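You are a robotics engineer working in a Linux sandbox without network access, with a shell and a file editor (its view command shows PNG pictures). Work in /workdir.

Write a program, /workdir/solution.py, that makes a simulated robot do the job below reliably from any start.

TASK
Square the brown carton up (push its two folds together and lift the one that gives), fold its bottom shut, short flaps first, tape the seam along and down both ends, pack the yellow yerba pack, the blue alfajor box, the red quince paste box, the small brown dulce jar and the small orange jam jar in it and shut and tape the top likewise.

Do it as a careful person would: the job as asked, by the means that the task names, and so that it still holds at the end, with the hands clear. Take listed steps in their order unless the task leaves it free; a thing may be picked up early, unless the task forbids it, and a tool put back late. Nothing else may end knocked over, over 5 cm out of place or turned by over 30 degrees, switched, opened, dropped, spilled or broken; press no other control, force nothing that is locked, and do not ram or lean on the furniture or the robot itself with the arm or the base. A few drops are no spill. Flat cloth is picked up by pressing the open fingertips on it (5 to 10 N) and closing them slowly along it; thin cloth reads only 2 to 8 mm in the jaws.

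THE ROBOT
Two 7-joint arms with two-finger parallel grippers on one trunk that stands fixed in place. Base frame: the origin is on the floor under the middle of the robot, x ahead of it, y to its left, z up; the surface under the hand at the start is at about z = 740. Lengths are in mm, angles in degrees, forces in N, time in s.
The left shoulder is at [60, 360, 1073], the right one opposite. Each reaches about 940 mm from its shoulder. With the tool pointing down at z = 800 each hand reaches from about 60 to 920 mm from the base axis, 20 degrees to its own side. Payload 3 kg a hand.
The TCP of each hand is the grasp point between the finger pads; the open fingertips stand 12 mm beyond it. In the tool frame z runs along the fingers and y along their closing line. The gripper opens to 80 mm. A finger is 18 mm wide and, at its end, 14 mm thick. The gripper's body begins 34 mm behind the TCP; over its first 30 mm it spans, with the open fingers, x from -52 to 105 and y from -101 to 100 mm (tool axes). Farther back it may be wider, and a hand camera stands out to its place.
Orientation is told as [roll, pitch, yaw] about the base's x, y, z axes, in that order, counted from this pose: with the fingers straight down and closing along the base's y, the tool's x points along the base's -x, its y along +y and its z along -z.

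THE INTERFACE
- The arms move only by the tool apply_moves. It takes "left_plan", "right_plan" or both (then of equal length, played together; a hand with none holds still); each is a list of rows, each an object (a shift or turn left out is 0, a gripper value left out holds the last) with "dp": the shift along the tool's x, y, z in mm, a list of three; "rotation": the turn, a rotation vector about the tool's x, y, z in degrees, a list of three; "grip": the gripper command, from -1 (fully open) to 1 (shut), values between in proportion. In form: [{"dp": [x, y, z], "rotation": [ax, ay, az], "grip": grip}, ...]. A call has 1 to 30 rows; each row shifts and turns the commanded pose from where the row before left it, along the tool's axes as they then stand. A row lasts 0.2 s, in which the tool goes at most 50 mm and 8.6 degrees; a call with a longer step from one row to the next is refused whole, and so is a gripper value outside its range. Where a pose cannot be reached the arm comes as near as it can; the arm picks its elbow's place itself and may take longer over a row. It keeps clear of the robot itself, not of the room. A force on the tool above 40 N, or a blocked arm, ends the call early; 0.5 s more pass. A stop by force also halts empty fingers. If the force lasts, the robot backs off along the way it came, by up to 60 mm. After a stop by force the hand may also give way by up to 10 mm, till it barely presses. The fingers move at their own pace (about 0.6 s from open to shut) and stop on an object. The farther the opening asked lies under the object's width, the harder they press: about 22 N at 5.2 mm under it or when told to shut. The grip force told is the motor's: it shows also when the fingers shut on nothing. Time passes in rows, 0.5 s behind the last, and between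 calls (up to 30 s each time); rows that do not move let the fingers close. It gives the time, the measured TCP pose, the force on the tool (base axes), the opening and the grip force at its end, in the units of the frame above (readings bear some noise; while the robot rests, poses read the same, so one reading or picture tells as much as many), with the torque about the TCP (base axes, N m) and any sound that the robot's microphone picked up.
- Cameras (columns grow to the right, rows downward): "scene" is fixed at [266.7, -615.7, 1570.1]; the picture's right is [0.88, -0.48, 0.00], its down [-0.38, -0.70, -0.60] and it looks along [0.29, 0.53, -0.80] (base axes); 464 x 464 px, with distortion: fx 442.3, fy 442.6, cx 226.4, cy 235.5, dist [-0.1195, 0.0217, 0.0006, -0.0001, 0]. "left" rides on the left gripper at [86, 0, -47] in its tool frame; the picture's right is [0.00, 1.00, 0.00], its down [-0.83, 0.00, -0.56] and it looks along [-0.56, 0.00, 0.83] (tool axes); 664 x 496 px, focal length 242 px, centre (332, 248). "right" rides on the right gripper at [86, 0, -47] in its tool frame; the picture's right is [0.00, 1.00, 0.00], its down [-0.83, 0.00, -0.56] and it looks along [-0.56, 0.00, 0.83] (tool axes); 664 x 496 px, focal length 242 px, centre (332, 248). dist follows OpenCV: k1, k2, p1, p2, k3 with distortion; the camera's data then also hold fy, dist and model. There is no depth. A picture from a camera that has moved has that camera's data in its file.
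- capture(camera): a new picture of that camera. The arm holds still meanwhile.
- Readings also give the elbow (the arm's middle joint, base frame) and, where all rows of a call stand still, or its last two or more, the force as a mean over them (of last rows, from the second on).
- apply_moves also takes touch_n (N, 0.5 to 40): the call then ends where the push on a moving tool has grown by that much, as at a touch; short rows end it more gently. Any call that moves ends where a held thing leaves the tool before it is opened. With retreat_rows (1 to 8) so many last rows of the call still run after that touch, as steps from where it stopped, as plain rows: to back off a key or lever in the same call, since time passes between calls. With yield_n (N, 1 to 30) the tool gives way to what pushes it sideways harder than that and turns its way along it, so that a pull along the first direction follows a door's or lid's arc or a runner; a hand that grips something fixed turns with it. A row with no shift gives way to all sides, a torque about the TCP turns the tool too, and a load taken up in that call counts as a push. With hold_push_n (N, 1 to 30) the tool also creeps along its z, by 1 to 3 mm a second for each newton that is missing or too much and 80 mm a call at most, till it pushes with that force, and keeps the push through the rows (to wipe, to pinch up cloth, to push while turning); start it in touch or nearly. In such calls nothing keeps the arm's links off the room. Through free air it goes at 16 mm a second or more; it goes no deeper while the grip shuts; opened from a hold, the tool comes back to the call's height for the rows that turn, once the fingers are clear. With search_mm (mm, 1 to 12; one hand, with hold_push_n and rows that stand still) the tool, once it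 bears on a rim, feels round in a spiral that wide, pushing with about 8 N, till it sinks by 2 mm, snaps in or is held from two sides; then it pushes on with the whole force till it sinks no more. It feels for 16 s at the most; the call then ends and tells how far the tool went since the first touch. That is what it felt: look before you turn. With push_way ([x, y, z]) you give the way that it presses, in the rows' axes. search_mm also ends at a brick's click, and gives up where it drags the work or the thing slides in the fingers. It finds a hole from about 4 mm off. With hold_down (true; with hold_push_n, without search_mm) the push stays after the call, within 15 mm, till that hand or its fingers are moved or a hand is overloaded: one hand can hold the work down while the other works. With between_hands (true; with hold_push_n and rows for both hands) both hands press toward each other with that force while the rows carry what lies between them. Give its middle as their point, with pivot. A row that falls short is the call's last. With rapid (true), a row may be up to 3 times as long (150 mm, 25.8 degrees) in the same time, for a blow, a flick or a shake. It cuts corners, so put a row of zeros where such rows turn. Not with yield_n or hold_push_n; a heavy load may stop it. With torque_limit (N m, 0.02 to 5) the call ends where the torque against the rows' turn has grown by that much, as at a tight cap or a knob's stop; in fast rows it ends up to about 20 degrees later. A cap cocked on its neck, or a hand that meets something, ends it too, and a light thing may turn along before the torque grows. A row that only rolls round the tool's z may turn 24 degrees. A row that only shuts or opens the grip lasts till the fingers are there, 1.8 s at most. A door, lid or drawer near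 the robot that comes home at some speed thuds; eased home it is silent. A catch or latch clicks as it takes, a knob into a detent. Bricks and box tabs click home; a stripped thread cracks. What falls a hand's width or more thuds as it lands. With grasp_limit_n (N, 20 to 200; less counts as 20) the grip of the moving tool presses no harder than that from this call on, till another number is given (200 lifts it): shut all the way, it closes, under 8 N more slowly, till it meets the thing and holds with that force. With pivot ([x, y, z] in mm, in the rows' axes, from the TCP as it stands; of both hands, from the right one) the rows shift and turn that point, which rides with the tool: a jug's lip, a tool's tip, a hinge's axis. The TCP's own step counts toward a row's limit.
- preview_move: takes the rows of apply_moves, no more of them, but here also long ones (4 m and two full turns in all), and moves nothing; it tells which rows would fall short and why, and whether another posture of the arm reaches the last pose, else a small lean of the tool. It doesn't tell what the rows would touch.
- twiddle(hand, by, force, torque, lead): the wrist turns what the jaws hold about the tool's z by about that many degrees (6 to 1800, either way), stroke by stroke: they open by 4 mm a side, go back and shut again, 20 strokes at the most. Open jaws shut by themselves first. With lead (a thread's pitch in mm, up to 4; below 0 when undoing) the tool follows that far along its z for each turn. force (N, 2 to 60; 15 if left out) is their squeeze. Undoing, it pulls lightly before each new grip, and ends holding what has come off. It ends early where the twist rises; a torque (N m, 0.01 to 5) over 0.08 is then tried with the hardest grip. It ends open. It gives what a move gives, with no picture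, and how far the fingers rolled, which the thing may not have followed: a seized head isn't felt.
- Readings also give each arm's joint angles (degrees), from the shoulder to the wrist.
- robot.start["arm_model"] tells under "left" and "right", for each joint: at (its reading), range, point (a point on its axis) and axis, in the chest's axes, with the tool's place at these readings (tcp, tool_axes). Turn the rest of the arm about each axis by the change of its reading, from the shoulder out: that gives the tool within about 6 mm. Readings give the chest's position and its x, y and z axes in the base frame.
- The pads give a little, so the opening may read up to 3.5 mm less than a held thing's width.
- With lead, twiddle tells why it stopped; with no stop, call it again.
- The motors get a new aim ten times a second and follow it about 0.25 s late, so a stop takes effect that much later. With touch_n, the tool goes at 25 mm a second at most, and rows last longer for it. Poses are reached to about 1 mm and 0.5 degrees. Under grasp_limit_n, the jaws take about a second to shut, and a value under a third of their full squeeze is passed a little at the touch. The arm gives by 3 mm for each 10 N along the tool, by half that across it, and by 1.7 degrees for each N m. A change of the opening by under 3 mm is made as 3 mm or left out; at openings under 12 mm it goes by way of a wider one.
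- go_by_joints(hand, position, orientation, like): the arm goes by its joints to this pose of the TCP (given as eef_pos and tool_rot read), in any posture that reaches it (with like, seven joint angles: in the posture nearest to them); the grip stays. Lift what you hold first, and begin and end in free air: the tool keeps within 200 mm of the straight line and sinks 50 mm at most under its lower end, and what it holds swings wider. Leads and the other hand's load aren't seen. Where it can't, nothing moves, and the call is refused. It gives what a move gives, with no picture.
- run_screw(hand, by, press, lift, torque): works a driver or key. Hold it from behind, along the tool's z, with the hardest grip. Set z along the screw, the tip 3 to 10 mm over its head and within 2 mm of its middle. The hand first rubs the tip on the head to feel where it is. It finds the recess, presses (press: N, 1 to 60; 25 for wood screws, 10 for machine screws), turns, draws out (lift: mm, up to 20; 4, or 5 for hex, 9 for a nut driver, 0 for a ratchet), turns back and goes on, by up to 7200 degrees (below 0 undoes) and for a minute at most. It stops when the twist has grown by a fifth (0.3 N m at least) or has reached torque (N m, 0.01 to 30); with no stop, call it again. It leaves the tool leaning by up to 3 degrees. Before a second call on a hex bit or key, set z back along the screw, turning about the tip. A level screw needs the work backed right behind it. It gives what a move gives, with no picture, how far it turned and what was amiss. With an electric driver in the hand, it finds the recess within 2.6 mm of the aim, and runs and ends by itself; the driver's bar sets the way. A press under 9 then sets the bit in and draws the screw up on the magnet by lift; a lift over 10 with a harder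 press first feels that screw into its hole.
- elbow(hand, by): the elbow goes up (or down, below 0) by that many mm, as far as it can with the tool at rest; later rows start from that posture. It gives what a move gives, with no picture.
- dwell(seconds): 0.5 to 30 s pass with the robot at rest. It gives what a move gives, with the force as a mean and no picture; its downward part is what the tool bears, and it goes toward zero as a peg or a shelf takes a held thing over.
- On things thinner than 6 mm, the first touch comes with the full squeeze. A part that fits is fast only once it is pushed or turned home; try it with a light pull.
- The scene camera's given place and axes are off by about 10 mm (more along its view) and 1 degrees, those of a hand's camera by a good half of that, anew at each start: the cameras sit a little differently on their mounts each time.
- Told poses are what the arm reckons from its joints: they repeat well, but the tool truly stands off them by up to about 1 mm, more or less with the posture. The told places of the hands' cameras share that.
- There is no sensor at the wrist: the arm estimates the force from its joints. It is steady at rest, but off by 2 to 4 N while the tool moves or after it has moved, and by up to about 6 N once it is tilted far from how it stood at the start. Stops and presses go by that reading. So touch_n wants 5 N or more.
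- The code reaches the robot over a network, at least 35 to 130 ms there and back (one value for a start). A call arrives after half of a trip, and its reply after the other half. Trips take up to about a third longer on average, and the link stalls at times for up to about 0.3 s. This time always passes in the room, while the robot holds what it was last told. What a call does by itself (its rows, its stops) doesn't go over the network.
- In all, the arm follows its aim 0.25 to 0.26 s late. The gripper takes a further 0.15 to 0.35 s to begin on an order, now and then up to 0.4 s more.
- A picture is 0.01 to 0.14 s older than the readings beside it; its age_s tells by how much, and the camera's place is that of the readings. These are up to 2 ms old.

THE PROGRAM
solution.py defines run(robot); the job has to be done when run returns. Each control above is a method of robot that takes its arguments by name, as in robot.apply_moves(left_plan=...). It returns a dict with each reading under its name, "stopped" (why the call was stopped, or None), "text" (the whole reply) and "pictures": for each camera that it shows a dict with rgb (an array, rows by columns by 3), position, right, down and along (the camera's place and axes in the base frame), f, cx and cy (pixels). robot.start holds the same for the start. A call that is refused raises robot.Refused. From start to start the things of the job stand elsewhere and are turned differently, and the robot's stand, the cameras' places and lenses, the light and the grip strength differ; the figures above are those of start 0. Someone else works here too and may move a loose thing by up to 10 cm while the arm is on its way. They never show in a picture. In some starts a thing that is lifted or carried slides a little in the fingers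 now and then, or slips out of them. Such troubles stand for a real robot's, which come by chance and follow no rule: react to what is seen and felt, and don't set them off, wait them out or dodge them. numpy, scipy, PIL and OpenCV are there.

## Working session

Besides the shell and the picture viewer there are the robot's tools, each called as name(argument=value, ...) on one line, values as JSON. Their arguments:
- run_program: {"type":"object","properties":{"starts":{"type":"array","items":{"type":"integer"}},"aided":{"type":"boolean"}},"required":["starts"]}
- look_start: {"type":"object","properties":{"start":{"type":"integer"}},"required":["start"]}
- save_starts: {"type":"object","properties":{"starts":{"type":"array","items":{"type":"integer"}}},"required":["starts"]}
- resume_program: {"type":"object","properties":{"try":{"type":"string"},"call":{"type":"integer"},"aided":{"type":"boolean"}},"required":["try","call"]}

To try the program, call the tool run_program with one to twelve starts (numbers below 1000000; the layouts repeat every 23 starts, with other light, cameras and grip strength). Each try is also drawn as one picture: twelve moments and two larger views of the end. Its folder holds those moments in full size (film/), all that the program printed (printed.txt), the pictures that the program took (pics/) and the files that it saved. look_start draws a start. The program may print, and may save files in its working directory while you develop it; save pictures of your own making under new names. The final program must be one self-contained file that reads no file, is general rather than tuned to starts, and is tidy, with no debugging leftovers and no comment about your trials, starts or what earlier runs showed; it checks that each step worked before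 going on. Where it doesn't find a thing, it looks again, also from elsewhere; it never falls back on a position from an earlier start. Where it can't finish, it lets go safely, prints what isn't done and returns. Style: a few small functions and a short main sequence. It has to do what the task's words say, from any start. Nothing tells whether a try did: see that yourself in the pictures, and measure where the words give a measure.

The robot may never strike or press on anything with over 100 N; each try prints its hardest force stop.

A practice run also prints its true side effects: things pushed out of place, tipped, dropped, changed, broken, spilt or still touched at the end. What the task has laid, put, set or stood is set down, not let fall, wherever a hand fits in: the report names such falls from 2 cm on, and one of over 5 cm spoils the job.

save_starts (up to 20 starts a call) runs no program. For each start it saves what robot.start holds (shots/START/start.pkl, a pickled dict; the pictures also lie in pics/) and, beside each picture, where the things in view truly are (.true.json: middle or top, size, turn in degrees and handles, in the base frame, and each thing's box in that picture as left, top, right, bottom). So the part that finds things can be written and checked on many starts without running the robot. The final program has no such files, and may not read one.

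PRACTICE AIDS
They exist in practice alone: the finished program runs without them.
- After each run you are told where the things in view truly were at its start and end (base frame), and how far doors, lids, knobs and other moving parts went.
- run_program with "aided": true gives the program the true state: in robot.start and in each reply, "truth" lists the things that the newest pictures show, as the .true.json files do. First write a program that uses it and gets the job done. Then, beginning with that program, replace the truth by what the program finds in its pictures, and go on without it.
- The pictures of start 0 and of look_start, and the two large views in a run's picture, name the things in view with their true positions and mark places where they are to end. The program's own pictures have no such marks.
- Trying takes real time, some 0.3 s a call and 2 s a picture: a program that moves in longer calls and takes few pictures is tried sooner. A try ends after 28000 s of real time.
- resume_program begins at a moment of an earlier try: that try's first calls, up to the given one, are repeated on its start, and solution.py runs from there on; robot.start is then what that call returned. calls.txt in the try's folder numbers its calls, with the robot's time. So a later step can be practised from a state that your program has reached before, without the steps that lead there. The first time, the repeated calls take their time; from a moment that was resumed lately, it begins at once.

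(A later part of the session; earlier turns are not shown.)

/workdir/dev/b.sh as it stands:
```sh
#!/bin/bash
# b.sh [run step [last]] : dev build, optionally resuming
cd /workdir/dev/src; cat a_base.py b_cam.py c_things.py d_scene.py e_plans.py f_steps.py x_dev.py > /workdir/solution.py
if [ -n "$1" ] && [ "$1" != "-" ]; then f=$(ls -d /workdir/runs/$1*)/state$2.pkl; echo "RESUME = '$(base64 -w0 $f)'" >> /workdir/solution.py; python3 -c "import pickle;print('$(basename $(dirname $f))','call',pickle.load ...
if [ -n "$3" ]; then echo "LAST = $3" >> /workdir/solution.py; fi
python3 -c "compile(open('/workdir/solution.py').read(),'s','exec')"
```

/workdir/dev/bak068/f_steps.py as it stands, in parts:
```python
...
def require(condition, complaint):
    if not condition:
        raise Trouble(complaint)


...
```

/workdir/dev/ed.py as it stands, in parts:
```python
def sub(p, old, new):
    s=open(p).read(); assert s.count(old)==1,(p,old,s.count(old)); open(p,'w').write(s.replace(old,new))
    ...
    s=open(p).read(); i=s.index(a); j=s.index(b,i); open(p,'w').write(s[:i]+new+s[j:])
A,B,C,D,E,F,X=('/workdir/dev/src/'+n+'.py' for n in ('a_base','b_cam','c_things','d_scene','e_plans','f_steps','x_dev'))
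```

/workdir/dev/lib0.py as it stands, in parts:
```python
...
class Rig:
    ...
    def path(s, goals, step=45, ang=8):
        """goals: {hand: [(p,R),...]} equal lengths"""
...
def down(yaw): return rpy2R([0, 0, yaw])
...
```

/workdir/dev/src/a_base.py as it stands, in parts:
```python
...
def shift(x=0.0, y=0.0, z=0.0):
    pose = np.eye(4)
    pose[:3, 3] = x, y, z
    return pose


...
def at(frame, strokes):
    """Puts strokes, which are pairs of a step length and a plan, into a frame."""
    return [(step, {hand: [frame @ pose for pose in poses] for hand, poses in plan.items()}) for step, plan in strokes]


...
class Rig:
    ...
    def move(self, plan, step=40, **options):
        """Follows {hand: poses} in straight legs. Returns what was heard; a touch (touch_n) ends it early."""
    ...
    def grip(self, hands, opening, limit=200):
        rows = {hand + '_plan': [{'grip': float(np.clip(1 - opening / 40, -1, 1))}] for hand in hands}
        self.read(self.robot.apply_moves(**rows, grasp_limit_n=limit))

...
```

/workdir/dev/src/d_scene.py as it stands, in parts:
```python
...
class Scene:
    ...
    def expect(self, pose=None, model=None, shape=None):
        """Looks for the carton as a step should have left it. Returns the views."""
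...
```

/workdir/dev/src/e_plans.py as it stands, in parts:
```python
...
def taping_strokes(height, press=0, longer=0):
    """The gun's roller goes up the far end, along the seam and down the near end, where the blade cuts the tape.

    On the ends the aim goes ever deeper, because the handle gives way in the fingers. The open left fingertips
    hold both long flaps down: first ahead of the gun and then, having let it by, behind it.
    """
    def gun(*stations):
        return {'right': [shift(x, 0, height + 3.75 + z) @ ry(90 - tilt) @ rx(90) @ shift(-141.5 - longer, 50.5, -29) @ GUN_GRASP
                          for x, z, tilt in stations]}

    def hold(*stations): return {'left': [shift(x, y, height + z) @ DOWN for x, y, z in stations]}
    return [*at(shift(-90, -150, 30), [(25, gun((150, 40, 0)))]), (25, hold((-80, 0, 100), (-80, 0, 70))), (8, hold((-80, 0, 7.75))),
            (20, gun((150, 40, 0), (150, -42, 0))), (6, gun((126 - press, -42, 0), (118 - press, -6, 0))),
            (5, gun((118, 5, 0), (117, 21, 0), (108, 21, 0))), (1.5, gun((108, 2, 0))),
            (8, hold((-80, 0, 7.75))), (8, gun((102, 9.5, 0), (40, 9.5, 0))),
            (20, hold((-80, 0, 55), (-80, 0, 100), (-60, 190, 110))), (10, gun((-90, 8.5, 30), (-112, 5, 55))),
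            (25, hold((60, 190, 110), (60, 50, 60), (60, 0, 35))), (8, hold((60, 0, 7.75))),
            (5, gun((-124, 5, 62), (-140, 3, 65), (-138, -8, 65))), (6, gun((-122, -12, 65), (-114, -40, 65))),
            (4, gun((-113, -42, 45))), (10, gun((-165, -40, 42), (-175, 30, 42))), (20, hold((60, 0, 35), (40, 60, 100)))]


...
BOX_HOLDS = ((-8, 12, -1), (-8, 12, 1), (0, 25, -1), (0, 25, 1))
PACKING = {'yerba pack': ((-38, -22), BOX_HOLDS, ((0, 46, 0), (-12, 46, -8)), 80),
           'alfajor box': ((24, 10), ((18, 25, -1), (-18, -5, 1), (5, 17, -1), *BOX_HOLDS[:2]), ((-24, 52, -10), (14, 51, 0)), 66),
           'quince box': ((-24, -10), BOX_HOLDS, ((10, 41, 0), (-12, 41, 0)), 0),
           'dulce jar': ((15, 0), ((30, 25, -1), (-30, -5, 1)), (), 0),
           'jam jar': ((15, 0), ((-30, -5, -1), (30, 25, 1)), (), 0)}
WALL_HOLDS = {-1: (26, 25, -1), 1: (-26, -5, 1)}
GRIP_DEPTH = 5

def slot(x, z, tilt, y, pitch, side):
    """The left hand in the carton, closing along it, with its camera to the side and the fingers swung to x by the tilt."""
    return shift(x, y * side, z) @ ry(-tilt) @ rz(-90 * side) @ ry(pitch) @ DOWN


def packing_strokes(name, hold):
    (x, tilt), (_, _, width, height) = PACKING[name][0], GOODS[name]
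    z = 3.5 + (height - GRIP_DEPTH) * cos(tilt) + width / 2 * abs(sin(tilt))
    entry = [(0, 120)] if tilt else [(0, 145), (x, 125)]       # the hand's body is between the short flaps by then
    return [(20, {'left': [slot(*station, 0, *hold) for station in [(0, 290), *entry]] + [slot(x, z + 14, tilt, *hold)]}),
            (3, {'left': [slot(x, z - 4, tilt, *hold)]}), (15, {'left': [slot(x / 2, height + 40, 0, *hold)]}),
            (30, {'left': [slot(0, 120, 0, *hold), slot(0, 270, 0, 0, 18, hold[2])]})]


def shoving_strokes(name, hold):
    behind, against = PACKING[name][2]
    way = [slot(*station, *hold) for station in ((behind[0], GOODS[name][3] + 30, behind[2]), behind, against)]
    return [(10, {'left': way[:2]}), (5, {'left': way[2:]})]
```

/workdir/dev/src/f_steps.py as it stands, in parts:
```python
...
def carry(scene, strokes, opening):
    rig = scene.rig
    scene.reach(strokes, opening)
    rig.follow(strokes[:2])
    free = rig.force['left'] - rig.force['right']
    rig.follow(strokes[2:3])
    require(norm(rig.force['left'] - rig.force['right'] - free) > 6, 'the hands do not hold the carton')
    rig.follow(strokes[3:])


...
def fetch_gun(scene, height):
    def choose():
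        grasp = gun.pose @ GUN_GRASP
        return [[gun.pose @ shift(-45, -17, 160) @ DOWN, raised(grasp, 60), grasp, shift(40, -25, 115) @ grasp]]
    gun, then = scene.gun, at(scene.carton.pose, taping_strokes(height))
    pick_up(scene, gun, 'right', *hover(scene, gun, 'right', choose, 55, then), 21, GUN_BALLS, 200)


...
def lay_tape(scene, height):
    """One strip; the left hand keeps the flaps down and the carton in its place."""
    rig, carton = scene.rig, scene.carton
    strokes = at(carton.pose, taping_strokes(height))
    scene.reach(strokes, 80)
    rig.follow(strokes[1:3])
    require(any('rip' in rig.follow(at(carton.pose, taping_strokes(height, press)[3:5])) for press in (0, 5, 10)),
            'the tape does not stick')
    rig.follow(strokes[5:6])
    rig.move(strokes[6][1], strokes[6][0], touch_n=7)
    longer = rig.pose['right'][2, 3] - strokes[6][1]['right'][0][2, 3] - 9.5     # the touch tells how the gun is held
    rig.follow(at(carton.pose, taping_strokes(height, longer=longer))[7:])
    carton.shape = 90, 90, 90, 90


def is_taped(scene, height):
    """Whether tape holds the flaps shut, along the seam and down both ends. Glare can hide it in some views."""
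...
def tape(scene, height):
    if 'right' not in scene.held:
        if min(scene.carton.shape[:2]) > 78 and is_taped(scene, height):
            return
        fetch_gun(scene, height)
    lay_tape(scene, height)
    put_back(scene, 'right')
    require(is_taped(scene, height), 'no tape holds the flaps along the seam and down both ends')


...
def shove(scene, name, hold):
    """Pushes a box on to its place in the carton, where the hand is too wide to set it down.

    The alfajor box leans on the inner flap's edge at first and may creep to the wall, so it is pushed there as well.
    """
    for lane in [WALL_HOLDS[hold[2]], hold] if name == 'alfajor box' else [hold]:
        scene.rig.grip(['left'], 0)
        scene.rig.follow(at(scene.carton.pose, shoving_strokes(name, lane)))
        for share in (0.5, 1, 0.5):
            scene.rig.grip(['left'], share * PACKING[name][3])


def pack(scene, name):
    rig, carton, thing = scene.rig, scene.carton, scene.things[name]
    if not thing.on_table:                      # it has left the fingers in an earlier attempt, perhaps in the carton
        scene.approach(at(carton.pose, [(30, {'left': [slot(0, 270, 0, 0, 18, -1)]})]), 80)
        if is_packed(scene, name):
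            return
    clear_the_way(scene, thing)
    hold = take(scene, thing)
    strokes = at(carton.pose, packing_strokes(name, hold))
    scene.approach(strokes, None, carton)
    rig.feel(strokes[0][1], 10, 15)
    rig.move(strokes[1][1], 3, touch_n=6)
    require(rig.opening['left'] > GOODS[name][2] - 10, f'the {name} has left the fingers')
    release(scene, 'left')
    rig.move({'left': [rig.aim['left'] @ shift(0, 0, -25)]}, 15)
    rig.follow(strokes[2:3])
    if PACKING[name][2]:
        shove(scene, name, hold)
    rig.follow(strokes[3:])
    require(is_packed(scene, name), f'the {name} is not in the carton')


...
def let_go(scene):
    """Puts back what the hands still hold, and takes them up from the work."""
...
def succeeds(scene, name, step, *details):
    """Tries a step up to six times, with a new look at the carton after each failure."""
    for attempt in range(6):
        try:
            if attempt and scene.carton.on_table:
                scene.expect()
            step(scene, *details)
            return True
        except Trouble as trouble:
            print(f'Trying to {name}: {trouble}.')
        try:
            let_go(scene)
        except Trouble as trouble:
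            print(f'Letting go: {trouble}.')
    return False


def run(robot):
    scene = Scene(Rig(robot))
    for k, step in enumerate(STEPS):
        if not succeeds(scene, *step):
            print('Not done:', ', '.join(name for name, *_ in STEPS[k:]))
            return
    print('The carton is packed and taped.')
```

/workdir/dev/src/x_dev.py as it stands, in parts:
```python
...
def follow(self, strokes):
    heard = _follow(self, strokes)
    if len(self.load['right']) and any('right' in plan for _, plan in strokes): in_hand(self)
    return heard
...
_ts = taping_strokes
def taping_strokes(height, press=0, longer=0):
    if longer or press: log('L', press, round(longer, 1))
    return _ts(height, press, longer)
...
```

View /workdir/runs/088_start82/film.png

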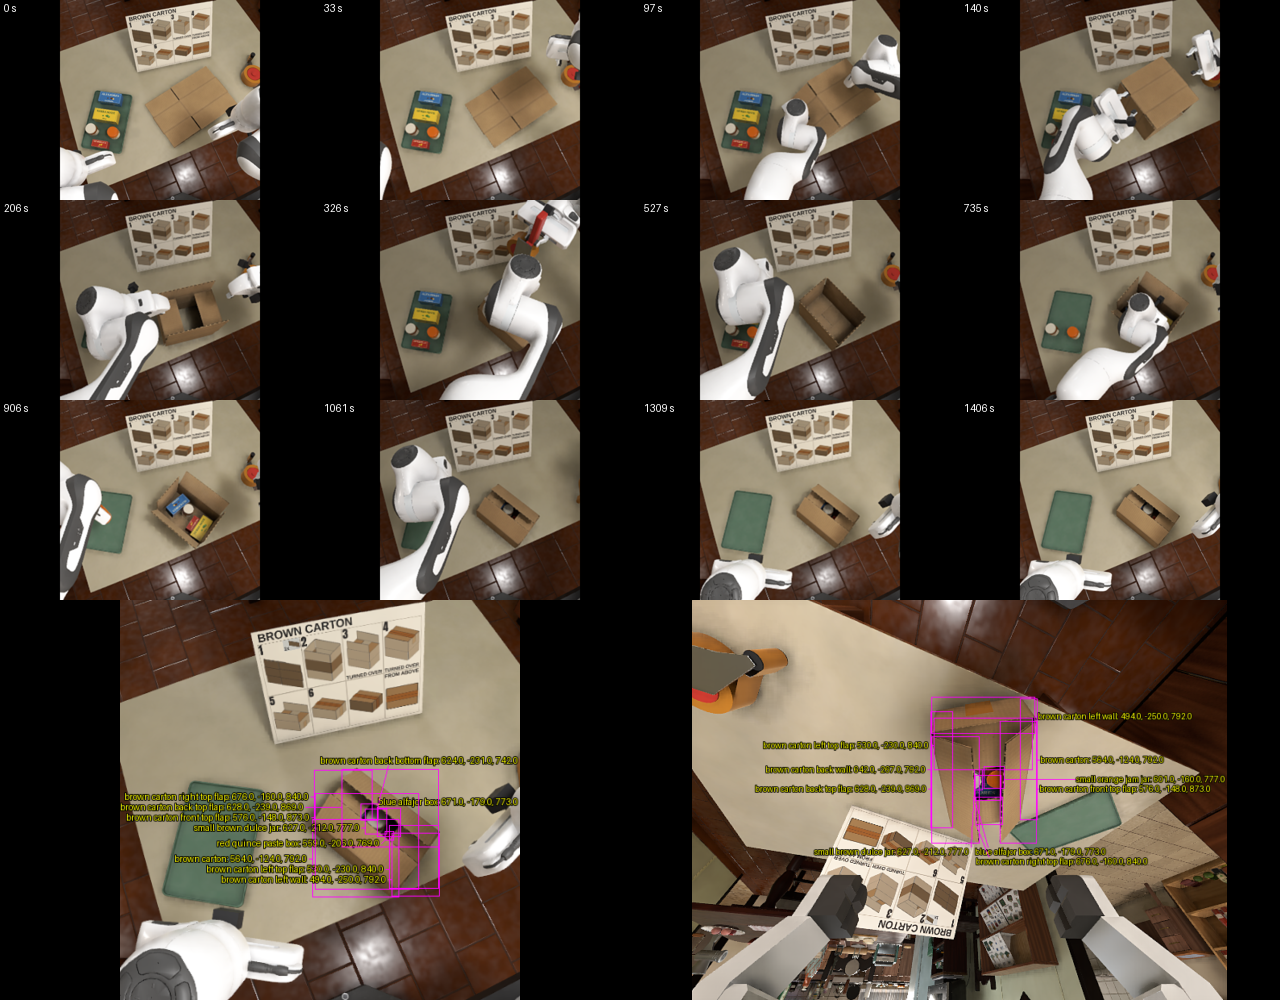

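```bash
cd /workdir/dev; cat ed.py; python3 - <<'E'
import sys; sys.path.insert(0,'/workdir/dev')
from ed import *
sub(E, """           'alfajor box': ((24, 10), ((18, 25, -1), (-18, -5, 1), (5, 17, -1), *BOX_HOLDS[:2]), ((-24, 52, -10), (14, 51, 0)), 66),""",
"""           'alfajor box': ((24, 10), ((-16, 8, -1), *BOX_HOLDS), ((-24, 52, -10), (14, 46, 0)), 54),""")
sub(E, "'dulce jar': ((15, 0),", "'dulce jar': ((12, 0),")
sub(E, "'jam jar': ((15, 0),", "'jam jar': ((12, 0),")
sub(E, "WALL_HOLDS = {-1: (26, 25, -1), 1: (-26, -5, 1)}\n", "")
sub(E, """    return [(20, {'left': [slot(*station, 0, *hold) for station in [(0, 290), *entry]] + [slot(x, z + 14, tilt, *hold)]}),
            (3, {'left': [slot(x, z - 4, tilt, *hold)]}), (15, {'left': [slot(x / 2, height + 40, 0, *hold)]}),""",
"""    return [(20, {'left': [slot(*station, 0, *hold) for station in [(0, 290), *entry]] + [slot(x, z + 14, tilt, *hold)]}),
            (3, {'left': [slot(x, z - 4, tilt, *hold)]}),
            (15, {'left': [slot(x, z, tilt, *hold) @ shift(0, 0, -25), slot(x / 2, height + 40, 0, *hold)]}),""")
sub(E, """    behind, against = PACKING[name][2]
""", """    behind, against = PACKING[name][2]
    if name == 'alfajor box':                   # it leans on the inner flap's edge at first, and creeps to the right there
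        y = max(hold[0] * hold[2] - 20, -16) * hold[2]
        hold = y, 19 + 0.7 * y, hold[2]
""")
sub(F, '''    """Pushes a box on to its place in the carton, where the hand is too wide to set it down.

    The alfajor box leans on the inner flap's edge at first and may creep to the wall, so it is pushed there as well.
    """
    for lane in [WALL_HOLDS[hold[2]], hold] if name == 'alfajor box' else [hold]:
        scene.rig.grip(['left'], 0)
        scene.rig.follow(at(scene.carton.pose, shoving_strokes(name, lane)))
        for share in (0.5, 1, 0.5):
            scene.rig.grip(['left'], share * PACKING[name][3])
''', '''    """Pushes a box on to its place in the carton, where the hand is too wide to set it down."""
    scene.rig.grip(['left'], 0)
    scene.rig.follow(at(scene.carton.pose, shoving_strokes(name, hold)))
    for share in (0.5, 1, 0.5):
        scene.rig.grip(['left'], share * PACKING[name][3])
''')
sub(F, """    rig.move({'left': [rig.aim['left'] @ shift(0, 0, -25)]}, 15)
    rig.follow(strokes[2:3])""", """    rig.follow(strokes[2:3])""")
sub(F, """    if 'right' not in scene.held:
        if min(scene.carton.shape[:2]) > 78 and is_taped(scene, height):
            return
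        fetch_gun(scene, height)
    lay_tape""", """    if min(scene.carton.shape[:2]) > 78 and is_taped(scene, height):
        return
    fetch_gun(scene, height)
    lay_tape""")
sub(F, '''    """Tries a step up to six times, with a new look at the carton after each failure."""
    for attempt in range(6):
        try:
            if attempt and scene.carton.on_table:
                scene.expect()
            step(scene, *details)
            return True
        except Trouble as trouble:
            print(f'Trying to {name}: {trouble}.')
        try:
            let_go(scene)
        except Trouble as trouble:
            print(f'Letting go: {trouble}.')
    return False
''', '''    """Tries a step up to seven times; after a failure the hands let go and the carton is looked at anew."""
    for attempt in range(7):
        try:
            if attempt:
                let_go(scene)
            if attempt and scene.carton.on_table:
                scene.expect()
            step(scene, *details)
            return True
        except Trouble as trouble:
            print(f'Trying to {name}: {trouble}.')
    return False
''')
sub(F, """            print('Not done:',""", """            succeeds(scene, 'let go', let_go)
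            print('Not done:',""")
# weak grips
sub(E, "def taping_strokes(height, press=0, longer=0):", "def taping_strokes(height, press=0, longer=0):")
sub(E, "(6, gun((-122, -12, 65), (-114, -40, 65))),\n            (4, gun((-113, -42, 45)))", "(6, gun((press - 122, -12, 65), (press - 114, -40, 65))),\n            (4, gun((press - 113, -42, 45)))")
sub(F, """    require(any('rip' in rig.follow(at(carton.pose, taping_strokes(height, press)[3:5])) for press in (0, 5, 10)),
            'the tape does not stick')""", """    press = max(30 - rig.reply['right_grip_force'], 0) / 2                      # a weak grip gives way more
    require(any('rip' in rig.follow(at(carton.pose, taping_strokes(height, press + more)[3:5])) for more in (0, 4, 8)),
            'the tape does not stick')""")
sub(F, "taping_strokes(height, longer=longer)", "taping_strokes(height, press, longer)")
E
./b.sh 088_start56 6 6; grep -n "for name in GOODS" src/f_steps.py
```

```text
def sub(p, old, new):
    s=open(p).read(); assert s.count(old)==1,(p,old,s.count(old)); open(p,'w').write(s.replace(old,new))
def between(p, a, b, new):
    s=open(p).read(); i=s.index(a); j=s.index(b,i); open(p,'w').write(s[:i]+new+s[j:])
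A,B,C,D,E,F,X=('/workdir/dev/src/'+n+'.py' for n in ('a_base','b_cam','c_things','d_scene','e_plans','f_steps','x_dev'))
088_start56 call 242
112:                  *(packing_strokes(name, PACKING[name][1][0]) for name in GOODS)]
422:         *((f'pack the {name}', pack, name) for name in GOODS), ('shut the top', fold_top),
```

resume_program(try="088_start56", call=242, aided=true)

```text
start 56: the program ran to its end; ended at 459 s after 58 calls; force stops 0; side effects: none; picture: runs/089_start56/film.png
truly, at the start (base frame, mm): brown carton middle [499.0, -237.0, 742.0], turned -63.0 degrees; yellow yerba pack middle [655.0, 80.0, 775.0], turned 169.0 degrees; brown carton inside top [460.0, -257.0, 823.0], turned -63.0 degrees; blue alfajor box middle [637.0, -10.0, 771.0], turned 169.0 degrees; red quince paste box middle [680.0, 213.0, 767.0], turned 169.0 degrees; small brown dulce jar middle [720.0, 144.0, 779.0], turned 169.0 degrees; small orange jam jar middle [618.0, 164.0, 779.0], turned 169.0 degrees; brown carton back wall middle [572.0, -379.0, 751.0], turned to 178.0 degrees (shut 90.0, open 0.0); brown carton back top flap middle [653.0, -337.0, 751.0], turned to 0.0 degrees (shut 90.0, open 0.0); brown carton back bottom flap middle [491.0, -421.0, 751.0], turned to 0.0 degrees (shut 90.0, open 0.0); brown carton front top flap middle [581.0, -195.0, 742.0], turned to 0.0 degrees (shut 90.0, open 0.0); brown carton left wall middle [481.0, -201.0, 748.0], turned to 2.0 degrees (shut 90.0, open 0.0); brown carton left top flap middle [559.0, -161.0, 748.0], turned to 0.0 degrees (shut 90.0, open 0.0); brown carton front bottom flap middle [418.0, -278.0, 742.0], turned to 0.0 degrees (shut 90.0, open 0.0); brown carton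 left bottom flap middle [403.0, -241.0, 748.0], turned to 0.0 degrees (shut 90.0, open 0.0); green parts tray middle [657.0, 93.0, 746.0], turned 169.0 degrees
truly, at the end (base frame, mm): brown carton middle [532.0, -141.0, 871.0], turned -155.0 degrees; yellow yerba pack middle [655.0, 80.0, 775.0], turned 169.0 degrees; brown carton inside top [567.0, -214.0, 916.0], turned -155.0 degrees; blue alfajor box middle [637.0, -10.0, 771.0], turned 169.0 degrees; red quince paste box middle [680.0, 213.0, 767.0], turned 169.0 degrees; small orange jam jar middle [618.0, 164.0, 779.0], turned 169.0 degrees; brown carton right bottom flap middle [491.0, -252.0, 918.0], turned to 90.0 degrees (shut 90.0, open 0.0); brown carton left bottom flap middle [637.0, -180.0, 918.0], turned to 90.1 degrees (shut 90.0, open 0.0); brown carton front bottom flap middle [549.0, -177.0, 922.0], turned to 90.3 degrees (shut 90.0, open 0.0); brown carton back bottom flap middle [579.0, -254.0, 922.0], turned to 90.1 degrees (shut 90.0, open 0.0); brown carton right wall middle [454.0, -268.0, 871.0], turned to 87.6 degrees (shut 90.0, open 0.0); brown carton left wall middle [674.0, -164.0, 871.0], turned to 87.6 degrees (shut 90.0, open 0.0); brown carton back wall middle [596.0, -291.0, 871.0], turned to 92.4 degrees (shut 90.0, open 0.0); brown carton right top flap middle [454.0, -268.0, 784.0], turned to -0.0 degrees (shut 90.0, open 0.0); brown carton left top flap middle [674.0, -164.0, 784.0], turned to 0.0 degrees (shut 90.0, open 0.0); green parts tray middle [657.0, 93.0, 746.0], turned 169.0 degrees
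truly, parts that move: brown carton back wall turns from 90 (shut) to 0 (open) degrees: 178 at the start, 45.8 to 178 on the way, 92.4 at the end; brown carton back top flap turns from 90 (shut) to 0 (open) degrees: 0 at the start, -0.3 to 0.8 on the way, 0 at the end; brown carton back bottom flap turns from 90 (shut) to 0 (open) degrees: 0 at the start, 0 to 90.2 on the way, 90.1 at the end; brown carton front top flap turns from 90 (shut) to 0 (open) degrees: 0 at the start, 0 to 1.7 on the way, 0.6 at the end; brown carton left wall turns from 90 (shut) to 0 (open) degrees: 2 at the start, 2 to 134.2 on the way, 87.6 at the end; brown carton left top flap turns from 90 (shut) to 0 (open) degrees: 0 at the start, 0 to 0 on the way, 0 at the end; brown carton front bottom flap turns from 90 (shut) to 0 (open) degrees: 0 at the start, -0.1 to 90.3 on the way, 90.3 at the end; brown carton left bottom flap turns from 90 (shut) to 0 (open) degrees: 0 at the start, 0 to 165.1 on the way, 90.1 at the end
all done 300 160
```

```bash
cd /workdir/runs; grep -v go_by 089_start56/log.txt | cut -c1-150 | sed -n '12,50p'; cd ../dev; ./b.sh -; export OMP_NUM_THREADS=1; cat mk2.sh
```

```text
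  262 apply [50,41,7,70,-5,69,83] l [-1,0,-3] [-2,3,-2] 79.7 22.1 
  263 apply [50,44,6,73,-5,63,83] l [-1,0,14] [-2,3,-2] 77.8 22.1 
L 5.0 0
  264 apply [-24,55,45,66,32,90,72] r [-1,-1,12] [-1,2,-1] 77.8 22.1 
  265 apply [-31,46,50,78,35,88,70] r [-2,0,13] [5,4,-4] 77.9 24.0  heard: rip, rip
G 266 [-0.   5.1  0.2] [ 1.4 -5.5 -2.4] grip 20.5
  267 apply [-32,44,50,78,36,91,72] r [-1,-1,12] [-1,2,-4] 77.9 22.1 
G 268 [3.3 0.3 0.6] [ 3.4  0.4 -1.5] grip 19.9
  269 apply [-32,44,50,78,36,90,72] r [-1,-1,0] [-1,1,-4] 79.7 22.1 stopped in row 9 (right hand): the force on the tool changed by as much as was ask
L 5.0 2.7
  270 apply [50,44,6,73,-5,63,83] l [-1,-2,9] [-1,1,-4] 79.7 22.1 
  271 apply [-43,32,52,96,42,90,64] r [0,-1,10] [0,2,6] 79.7 22.1  heard: rip, rip
  272 apply [44,5,6,119,-1,56,76] l [0,-1,-4] [0,2,7] 79.7 22.1 
  273 apply [-70,-21,42,148,59,117,-18] r [0,0,-3] [0,1,3] 79.7 22.4  heard: rip, rip, rip, rip
  274 apply [-70,-21,38,153,56,117,-30] r [0,1,-3] [-1,1,2] 79.7 22.4 
  275 apply [43,53,3,54,-3,73,72] l [0,1,-1] [-2,1,3] 79.7 22.4 
  276 apply [43,54,3,56,-3,70,72] l [-4,-1,10] [-1,1,2] 79.7 22.4 
  277 apply [-71,-16,34,158,49,113,-47] r [-4,0,10] [-2,2,-3] 79.7 22.1 
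  278 apply [-69,-7,37,156,52,104,-46] r [-3,-1,10] [-5,0,-1] 79.7 25.6  heard: rip
  279 apply [-69,-14,43,150,57,108,-20] r [-4,0,9] [-4,1,-2] 79.7 25.6  heard: snap
  280 apply [-69,-30,32,151,51,127,-17] r [-4,0,9] [-2,1,-4] 79.7 25.3 
  281 apply [42,33,4,79,-2,68,72] l [0,1,-2] [-2,2,-4] 79.7 25.3 
G 282 [ 5.5 -6.9  1.9] [ 3.3  9.4 -2.5] grip 20.3
  283 apply [-66,27,31,122,1,21,-49] r [0,0,-3] [-1,1,-2] 79.7 23.0 
  284 apply [-64,34,27,130,-1,7,-51] r [-2,-1,-1] [1,1,-2] 79.7 23.0 
  285 apply [-62,37,25,128,-1,5,-51] r [-2,0,-1] [0,1,-2] 79.7 23.0 stopped in row 7 (right hand): the force on the tool changed by as much as was ask
  286 apply [-62,37,25,128,-1,5,-50] r [-2,1,-1] [0,0,2] 79.7 33.1 
  287 apply [-62,37,25,129,-1,5,-51] r [-2,1,-1] [1,0,3] 79.7 22.1 
  288 apply [-62,37,25,129,-1,5,-50] r [-2,1,-1] [1,1,2] 79.7 57.0 
  289 apply [-66,27,31,122,2,21,-49] r [-1,1,-1] [-1,3,2] 79.7 57.0 
  290 apply [42,33,4,79,-2,68,72] [-66,27,31,122,2,21,-49] lr [-1,1,-1] [-1,3,2] 79.7 80.0 
  298 apply [26,23,2,90,15,66,-88] [-13,-21,-1,143,17,58,-94] lr [0,-1,-1] [0,1,2] 79.7 80.0 
F 300 carton [ 565. -214.   25.] [88. 88. 81. 84.] [0.78] err [-1.6 -1.6] -0.4 Bb90 Bf90 Bl90 Br90 Tb0 Tf1 Tl0 Tr-0 w88
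V tape_shares [1.0, 1.0, 1.0]
DONE 6 fmax 14
#!/bin/bash
cd /workdir/dev; printf '%s\n' "$@" | xargs -P2 -I{} sh -c 'python3 mock.py {} 2>&1 | tr "\n" " " | sed "s/The carton is packed and taped./OK/" | sed -E "s/ [0-9]+s  / /g" | sed -E "s,\([0-9]+ -[0-9]+ -?[0-9]+\) g[0-9]+ m\[[12][0-9]\,[123][0-9]\],,g" | cut -c1-420; echo' | grep --line-buffered .
```

```bash
cd /workdir/dev; export OMP_NUM_THREADS=1; timeout 550 ./mk2.sh 16 21
```

```text
16 448      13sTraceback (most recent call last):   File "/workdir/dev/mock.py", line 79, in <module>     Scene.start=st; r=Mock(st); r.G={}; t=time.time(); print(st,LAY[str(st)]['edge'],end=''); run(r); print({k:g for k,g in r.G.items() if g<8},f'{time.time()-t:.0f}s')                                                                                               ~~~^^^   File "f_steps", line 460, in run   File "/work
21 498  (628 -51 -20) g39 m[30,27] (628 -51 -20) g39 m[30,27]  (600 -166 20) g130 m[6,30] 66sTraceback (most recent call last):   File "/workdir/dev/mock.py", line 79, in <module>     Scene.start=st; r=Mock(st); r.G={}; t=time.time(); print(st,LAY[str(st)]['edge'],end=''); run(r); print({k:g for k,g in r.G.items() if g<8},f'{time.time()-t:.0f}s')                                                                        
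```

```bash
cd /workdir/dev; cat mock.py
```

```text
import sys,json,time,numpy as np
SRC='/workdir/dev/src/'
for f in ('a_base','b_cam','c_things','d_scene','e_plans','f_steps'): exec(compile(open(SRC+f+'.py').read(),f,'exec'))
np.set_printoptions(suppress=True,precision=1,linewidth=200)
import pickle,warnings; warnings.simplefilter('ignore')
LAY=json.load(open('/workdir/dev/layouts.json'))
class Mock:
    class Refused(Exception): pass
    def __init__(s,start):
        S=pickle.load(open(f'/workdir/shots/{start}/start.pkl','rb')); s.q={h:np.array(S[h+'_joint angles']) for h in HANDS}
        s.p={h:sided(h,joint_frames(s.q[h][None])[0,-1]) for h in HANDS}; s.o={h:80. for h in HANDS}; s.start=s.rep(); s.n=0; s.low=99
    def rep(s,stop=None):
        r={'stopped':stop,'text':'heard rip'}
        for h in HANDS:
            e=Rotation.from_matrix((s.p[h]@DOWN)[:3,:3]).as_euler('xyz',degrees=True)
            r.update({h+'_eef_pos':s.p[h][:3,3],h+'_tool_rot':e,h+'_joint angles':s.q[h],h+'_wrist_force':[0,0,0],h+'_opening':s.o[h]})
        return r
    def apply_moves(s,left_plan=None,right_plan=None,**k):
        s.n+=1
        P={h:r for h,r in (('left',left_plan),('right',right_plan)) if r}
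        for i in range(len(next(iter(P.values())))):
            for h,rows in P.items():
                r=rows[i]
                if 'grip' in r: s.o[h]=40*(1-r['grip']); continue
                p=s.p[h]@shift(*r['dp'])@spin(r['rotation']); q=joint_courses(h,s.q[h][None],[p])[0,0]
                s.note('lim',np.minimum(q-LOW,HIGH-q).min()); s.note('jerk',35-np.abs(q-s.q[h]).max())
                s.p[h],s.q[h]=p,q
            g=ball_gaps(*balls('left',s.q['left']),*balls('right',s.q['right'])); s.note('hh',g[HAND:,HAND:].min()); g[HAND:,HAND:]=99; s.note('arm',g.min()-12)
        return s.rep()
    def note(s,k,v):
        if hasattr(s,'G'): k=s.step+':'+k; s.G[k]=min(s.G.get(k,99),round(v))
    def dwell(s,seconds): return s.rep()
    def go_by_joints(s,hand,position,orientation,like):
        s.n+=1; s.q[hand]=np.array(like); s.p[hand]=sided(hand,joint_frames(s.q[hand][None])[0,-1]); return s.rep()
def survey(self):
    L=LAY[str(self.start)]; self.edge=L['edge']
    if self.rig: self.rig.robot.rig=self.rig
    for n,t in self.things.items(): t.pose=place(*L[n][:2],TABLE,L[n][2]); t.on_table=True; self.top=TABLE
def find(self,thing,views=None,hands=HANDS):
    if not views: self.watch(thing,hands)
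    return []
Scene.look=lambda s,h:None; Scene.find=find; require=lambda c,t:(None if c or 'reach' not in t else print(' OUT',end='')); tape_shares=lambda *a:[0,0,0]; seen_inside=lambda *a:1; Scene.spot=lambda s,t,v,a:(t.pose,t.shape,1)
STEPS[0]=('look',survey)
_cs=Scene.choose_site
def cs(self,places,costs,tasks,spheres,slide=None):
    t=time.time(); s=_cs(self,places,costs,list(tasks),spheres,slide); plans=[joined(k) for k in tasks]; B=self.blocks(self.carton,table=False)
    g=min([least_gap(swept([s],spheres),B)]+[least_gap(swept([s@p for p in P],HAND_BALLS),B) for pl in plans for P in pl.values()])
    m=[round(best_courses(at(s,k),self.blocks(self.carton))[0]) for k in tasks]
    print(f'  ({s[0,3]:.0f} {s[1,3]:.0f} {heading(s):.0f}) g{g:.0f} m{m[:4]+[min(m[4:])] if len(m)>4 else m} {time.time()-t:.0f}s'.replace(', ',','),end='',flush=True)
    return s
Scene.choose_site=cs
_cg=choose_grasp
_take=take
def take(sc,th):
    h=_take(sc,th)
    if 'alf' in th.name: print(' H',h,end='')
    return h
def choose_grasp(sc,th):
    r=_cg(sc,th); l=np.degrees(np.arcsin(r[0][1][2,1]))
    if (not r[2] or abs(l)>7) and getattr(sc,'said',0)!=(th.name,r[2],round(l)): print(f' [{th.name[:3]} {int(r[2])} l{l:.0f}]',end=''); sc.said=(th.name,r[2],round(l))
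    return r
edge_contrast=lambda *a:1
_gs=Rig.go_straight
def gs(s,hand,*a):
    r=_gs(s,hand,*a)
    if not r: print(f' J{s.robot.step}',end='')
    return r
Rig.go_straight=gs
_ea=easiest
def easiest(sc,ch):
    r=_ea(sc,ch)
    if len(ch)==4: B=sc.blocks(sc.carton); print(f' cage{[c is r for c in ch].index(True)}:{best_courses(r,B)[0]:.0f}/{least_gap(np.vstack([swept(p,HAND_BALLS) for p in joined(r).values()]),B):.0f}',end='')
    return r
_succ=succeeds
def succeeds(scene,name,*a):
    scene.rig.robot.step=str([s[0] for s in STEPS].index(name)); return _succ(scene,name,*a)
if __name__=='__main__':
  for st in map(int,sys.argv[1:]):
    Scene.start=st; r=Mock(st); r.G={}; t=time.time(); print(st,LAY[str(st)]['edge'],end=''); run(r); print({k:g for k,g in r.G.items() if g<8},f'{time.time()-t:.0f}s')
```

```bash
cd /workdir/dev; sed -i "s/h+'_opening':s.o\[h\]})/h+'_opening':s.o[h],h+'_grip_force':35})/" mock.py; export OMP_NUM_THREADS=1; timeout 570 ./mk2.sh 16 21
```

```text
16 448      (551 -254 19) g19 m[15] 1s cage0:19/108  (556 -240 26) g20 m[14,29,18,32,18] 7s J11 H (-16, 8, -1) J12 J13 J14OK {} 32s 
21 498  (628 -51 -20) g39 m[30,27] (628 -51 -20) g39 m[30,27]  (600 -166 20) g130 m[6,30] (643 -109 1) g27 m[28] 1s cage2:20/161  (603 -176 21) g66 m[12,30,14,32,19] 77s H (-16, 8, -1) J14 [jam 0 l18]OK {} 155s 
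```

run_program(starts=[39,44,27,47,49,82,50,51,52,53,54,55], aided=true)

```text
start 39: the program ran to its end; ended at 1064 s after 620 calls; force stops 0; side effects: none; picture: runs/090_start39/film.png
truly, at the start (base frame, mm): brown carton middle [663.0, -274.0, 742.0], turned -64.0 degrees; yellow yerba pack middle [664.0, 43.0, 775.0], turned 180.0 degrees; brown carton inside top [623.0, -293.0, 823.0], turned -64.0 degrees; blue alfajor box middle [664.0, -49.0, 771.0], turned 180.0 degrees; red quince paste box middle [664.0, 178.0, 767.0], turned 180.0 degrees; small brown dulce jar middle [716.0, 118.0, 779.0], turned 180.0 degrees; small orange jam jar middle [612.0, 118.0, 779.0], turned 180.0 degrees; green parts tray middle [664.0, 56.0, 746.0], turned 180.0 degrees; brown carton left bottom flap middle [567.0, -276.0, 748.0], turned to 0.0 degrees (shut 90.0, open 0.0); brown carton front bottom flap middle [581.0, -314.0, 742.0], turned to 0.0 degrees (shut 90.0, open 0.0); brown carton left wall middle [646.0, -238.0, 748.0], turned to 2.0 degrees (shut 90.0, open 0.0); brown carton back bottom flap middle [651.0, -458.0, 751.0], turned to 0.0 degrees (shut 90.0, open 0.0); brown carton back wall middle [733.0, -418.0, 751.0], turned to 178.0 degrees (shut 90.0, open 0.0); brown carton left top flap middle [724.0, -200.0, 748.0], turned to 0.0 degrees (shut 90.0, open 0.0); brown carton front top flap middle [745.0, -234.0, 742.0], turned to 0.0 degrees (shut 90.0, open 0.0); brown carton back top flap middle [815.0, -378.0, 751.0], turned to 0.0 degrees (shut 90.0, open 0.0)
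truly, at the end (base frame, mm): brown carton middle [520.0, -166.0, 792.0], turned 27.0 degrees; brown carton right top flap middle [633.0, -203.0, 839.0], turned to 89.7 degrees (shut 90.0, open 0.0); brown carton left top flap middle [487.0, -273.0, 839.0], turned to 89.7 degrees (shut 90.0, open 0.0); brown carton front top flap middle [539.0, -203.0, 843.0], turned to 90.0 degrees (shut 90.0, open 0.0); brown carton back top flap middle [581.0, -273.0, 843.0], turned to 90.0 degrees (shut 90.0, open 0.0); brown carton left wall middle [451.0, -293.0, 792.0], turned to 87.6 degrees (shut 90.0, open 0.0); brown carton right wall middle [669.0, -183.0, 792.0], turned to 87.6 degrees (shut 90.0, open 0.0); green parts tray middle [664.0, 56.0, 746.0], turned 180.0 degrees; brown carton back wall middle [600.0, -309.0, 792.0], turned to 92.4 degrees (shut 90.0, open 0.0); red tape gun middle [679.0, -647.0, 769.0], turned 8.0 degrees
truly, parts that move: brown carton left bottom flap turns from 90 (shut) to 0 (open) degrees: 0 at the start, 0 to 164.9 on the way, 89.7 at the end; brown carton front bottom flap turns from 90 (shut) to 0 (open) degrees: 0 at the start, -0.1 to 90.3 on the way, 90 at the end; brown carton left wall turns from 90 (shut) to 0 (open) degrees: 2 at the start, 2 to 134.3 on the way, 87.6 at the end; brown carton back bottom flap turns from 90 (shut) to 0 (open) degrees: 0 at the start, 0 to 90.2 on the way, 90 at the end; brown carton back wall turns from 90 (shut) to 0 (open) degrees: 178 at the start, 45.7 to 178 on the way, 92.4 at the end; brown carton left top flap turns from 90 (shut) to 0 (open) degrees: 0 at the start, -1.4 to 99.3 on the way, 89.7 at the end; brown carton front top flap turns from 90 (shut) to 0 (open) degrees: 0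 at the start, -64.2 to 90.1 on the way, 90 at the end; brown carton back top flap turns from 90 (shut) to 0 (open) degrees: 0 at the start, -66.4 to 90 on the way, 90 at the end
all done 620 1356

start 44: the program ran to its end; ended at 1196 s after 711 calls; force stops 0; side effects: none; picture: runs/090_start44/film.png
truly, at the start (base frame, mm): brown carton middle [669.0, -41.0, 742.0], turned -96.0 degrees; yellow yerba pack middle [826.0, 294.0, 775.0], turned 8.0 degrees; brown carton inside top [625.0, -37.0, 823.0], turned -96.0 degrees; blue alfajor box middle [813.0, 385.0, 771.0], turned 8.0 degrees; red quince paste box middle [846.0, 160.0, 767.0], turned 8.0 degrees; small brown dulce jar middle [786.0, 212.0, 779.0], turned 8.0 degrees; small orange jam jar middle [888.0, 227.0, 779.0], turned 8.0 degrees; brown carton back bottom flap middle [563.0, -191.0, 751.0], turned to 0.0 degrees (shut 90.0, open 0.0); brown carton back wall middle [654.0, -200.0, 751.0], turned to 178.0 degrees (shut 90.0, open 0.0); brown carton right bottom flap middle [563.0, -232.0, 745.0], turned to -0.0 degrees (shut 90.0, open 0.0); brown carton right wall middle [650.0, -240.0, 745.0], turned to 2.0 degrees (shut 90.0, open 0.0); brown carton back top flap middle [745.0, -209.0, 751.0], turned to 0.0 degrees (shut 90.0, open 0.0); brown carton front bottom flap middle [578.0, -32.0, 742.0], turned to 0.0 degrees (shut 90.0, open 0.0); brown carton right top flap middle [737.0, -248.0, 745.0], turned to -0.0 degrees (shut 90.0, open 0.0); brown carton left bottom flap middle [586.0, 7.0, 748.0], turned to 0.0 degrees (shut 90.0, open 0.0); green parts tray middle [828.0, 281.0, 746.0], turned 8.0 degrees
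truly, at the end (base frame, mm): brown carton middle [586.0, -104.0, 792.0], turned 21.0 degrees; brown carton right top flap middle [695.0, -151.0, 839.0], turned to 89.8 degrees (shut 90.0, open 0.0); brown carton left top flap middle [542.0, -207.0, 839.0], turned to 89.8 degrees (shut 90.0, open 0.0); brown carton front top flap middle [601.0, -142.0, 843.0], turned to 90.1 degrees (shut 90.0, open 0.0); brown carton back top flap middle [636.0, -216.0, 843.0], turned to 90.1 degrees (shut 90.0, open 0.0); brown carton right wall middle [732.0, -135.0, 792.0], turned to 87.6 degrees (shut 90.0, open 0.0); brown carton left wall middle [505.0, -223.0, 792.0], turned to 87.6 degrees (shut 90.0, open 0.0); brown carton back wall middle [651.0, -254.0, 792.0], turned to 92.4 degrees (shut 90.0, open 0.0); red tape gun middle [713.0, -454.0, 769.0], turned -21.0 degrees; green parts tray middle [828.0, 281.0, 746.0], turned 8.0 degrees
truly, parts that move: brown carton back bottom flap turns from 90 (shut) to 0 (open) degrees: 0 at the start, 0 to 90.3 on the way, 90 at the end; brown carton back wall turns from 90 (shut) to 0 (open) degrees: 178 at the start, 45.9 to 178 on the way, 92.4 at the end; brown carton right bottom flap turns from 90 (shut) to 0 (open) degrees: -0 at the start, -0 to 164.8 on the way, 89.7 at the end; brown carton right wall turns from 90 (shut) to 0 (open) degrees: 2 at the start, 2 to 134.1 on the way, 87.6 at the end; brown carton back top flap turns from 90 (shut) to 0 (open) degrees: 0 at the start, -66 to 90.1 on the way, 90.1 at the end; brown carton front bottom flap turns from 90 (shut) to 0 (open) degrees: 0 at the start, 0 to 90.3 on the way, 90 at the end; brown carton right top flap turns from 90 (shut) to 0 (open) degrees: -0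 at the start, -0 to 89.8 on the way, 89.8 at the end; brown carton left bottom flap turns from 90 (shut) to 0 (open) degrees: 0 at the start, 0 to 164.6 on the way, 89.7 at the end
Trying to pack the dulce jar: stopped in row 21 (left hand): the force on the tool changed by as much as was asked; the commanded pose now lies on the row's line, as far along as the tool got.
Trying to shut the top: a place is out of reach.
Trying to shut the top: a place is out of reach.
all done 711 1666

start 27: the program ran to its end; ended at 1197 s after 689 calls; force stops 0; side effects: parcel dulce is still touched; picture: runs/090_start27/film.png
truly, at the start (base frame, mm): brown carton middle [619.0, -287.0, 742.0], turned -66.0 degrees; yellow yerba pack middle [812.0, 95.0, 775.0], turned 155.0 degrees; brown carton inside top [578.0, -305.0, 823.0], turned -66.0 degrees; blue alfajor box middle [773.0, 12.0, 771.0], turned 155.0 degrees; red quince paste box middle [869.0, 218.0, 767.0], turned 155.0 degrees; small brown dulce jar middle [891.0, 141.0, 779.0], turned 155.0 degrees; small orange jam jar middle [796.0, 185.0, 779.0], turned 155.0 degrees; brown carton front bottom flap middle [535.0, -324.0, 742.0], turned to 0.0 degrees (shut 90.0, open 0.0); brown carton left bottom flap middle [523.0, -286.0, 748.0], turned to 0.0 degrees (shut 90.0, open 0.0); brown carton back bottom flap middle [599.0, -470.0, 751.0], turned to 0.0 degrees (shut 90.0, open 0.0); brown carton left wall middle [603.0, -251.0, 748.0], turned to 2.0 degrees (shut 90.0, open 0.0); brown carton back wall middle [683.0, -434.0, 751.0], turned to 178.0 degrees (shut 90.0, open 0.0); brown carton left top flap middle [683.0, -216.0, 748.0], turned to 0.0 degrees (shut 90.0, open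 0.0); brown carton front top flap middle [703.0, -251.0, 742.0], turned to 0.0 degrees (shut 90.0, open 0.0); brown carton back top flap middle [767.0, -397.0, 751.0], turned to 0.0 degrees (shut 90.0, open 0.0)
truly, at the end (base frame, mm): brown carton middle [585.0, -101.0, 792.0], turned 24.0 degrees; yellow yerba pack middle [533.0, -205.0, 777.0], turned 117.0 degrees; blue alfajor box middle [661.0, -133.0, 773.0], turned 120.0 degrees; red quince paste box middle [575.0, -185.0, 770.0], turned 121.0 degrees; small brown dulce jar middle [643.0, -193.0, 833.0], turned 105.0 degrees; small orange jam jar middle [796.0, 185.0, 779.0], turned 155.0 degrees; brown carton back top flap middle [667.0, -267.0, 878.0], turned to -31.2 degrees (shut 90.0, open 0.0); brown carton back wall middle [658.0, -247.0, 792.0], turned to 92.4 degrees (shut 90.0, open 0.0); brown carton right top flap middle [732.0, -124.0, 880.0], turned to -0.0 degrees (shut 90.0, open 0.0); brown carton back bottom flap middle [641.0, -210.0, 742.0], turned to 90.0 degrees (shut 90.0, open 0.0); brown carton right wall middle [732.0, -124.0, 792.0], turned to 87.6 degrees (shut 90.0, open 0.0); brown carton front top flap middle [576.0, -82.0, 878.0], turned to -30.2 degrees (shut 90.0, open 0.0); brown carton right bottom flap middle [696.0, -142.0, 745.0], turned to 89.7 degrees (shut 90.0, open 0.0); brown carton left top flap middle [510.0, -225.0, 880.0], turned to -1.2 degrees (shut 90.0, open 0.0); brown carton front bottom flap middle [601.0, -138.0, 742.0], turned to 90.0 degrees (shut 90.0, open 0.0); brown carton left bottom flap middle [547.0, -206.0, 745.0], turned to 89.7 degrees (shut 90.0, open 0.0)
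truly, parts that move: brown carton front bottom flap turns from 90 (shut) to 0 (open) degrees: 0 at the start, -0.2 to 90.3 on the way, 90 at the end; brown carton left bottom flap turns from 90 (shut) to 0 (open) degrees: 0 at the start, 0 to 164.8 on the way, 89.7 at the end; brown carton back bottom flap turns from 90 (shut) to 0 (open) degrees: 0 at the start, 0 to 90.2 on the way, 90 at the end; brown carton left wall turns from 90 (shut) to 0 (open) degrees: 2 at the start, 2 to 134.2 on the way, 87.6 at the end; brown carton back wall turns from 90 (shut) to 0 (open) degrees: 178 at the start, 45.8 to 178 on the way, 92.4 at the end; brown carton left top flap turns from 90 (shut) to 0 (open) degrees: 0 at the start, -1.2 to 0 on the way, -1.2 at the end; brown carton front top flap turns from 90 (shut) to 0 (open) degrees: 0 at the start, -64.2 to 2.4 on the way, -30.2 at the end; brown carton back top flap turns from 90 (shut) to 0 (open) degrees: 0 at the start, -66.4 to 1.1 on the way, -31.2 at the end
Trying to pack the dulce jar: stopped in row 22 (left hand): the force on the tool changed by as much as was asked; the commanded pose now lies on the row's line, as far along as the tool got.
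Trying to pack the dulce jar: stopped in row 22 (left hand): the force on the tool changed by as much as was asked; the commanded pose now lies on the row's line, as far along as the tool got.
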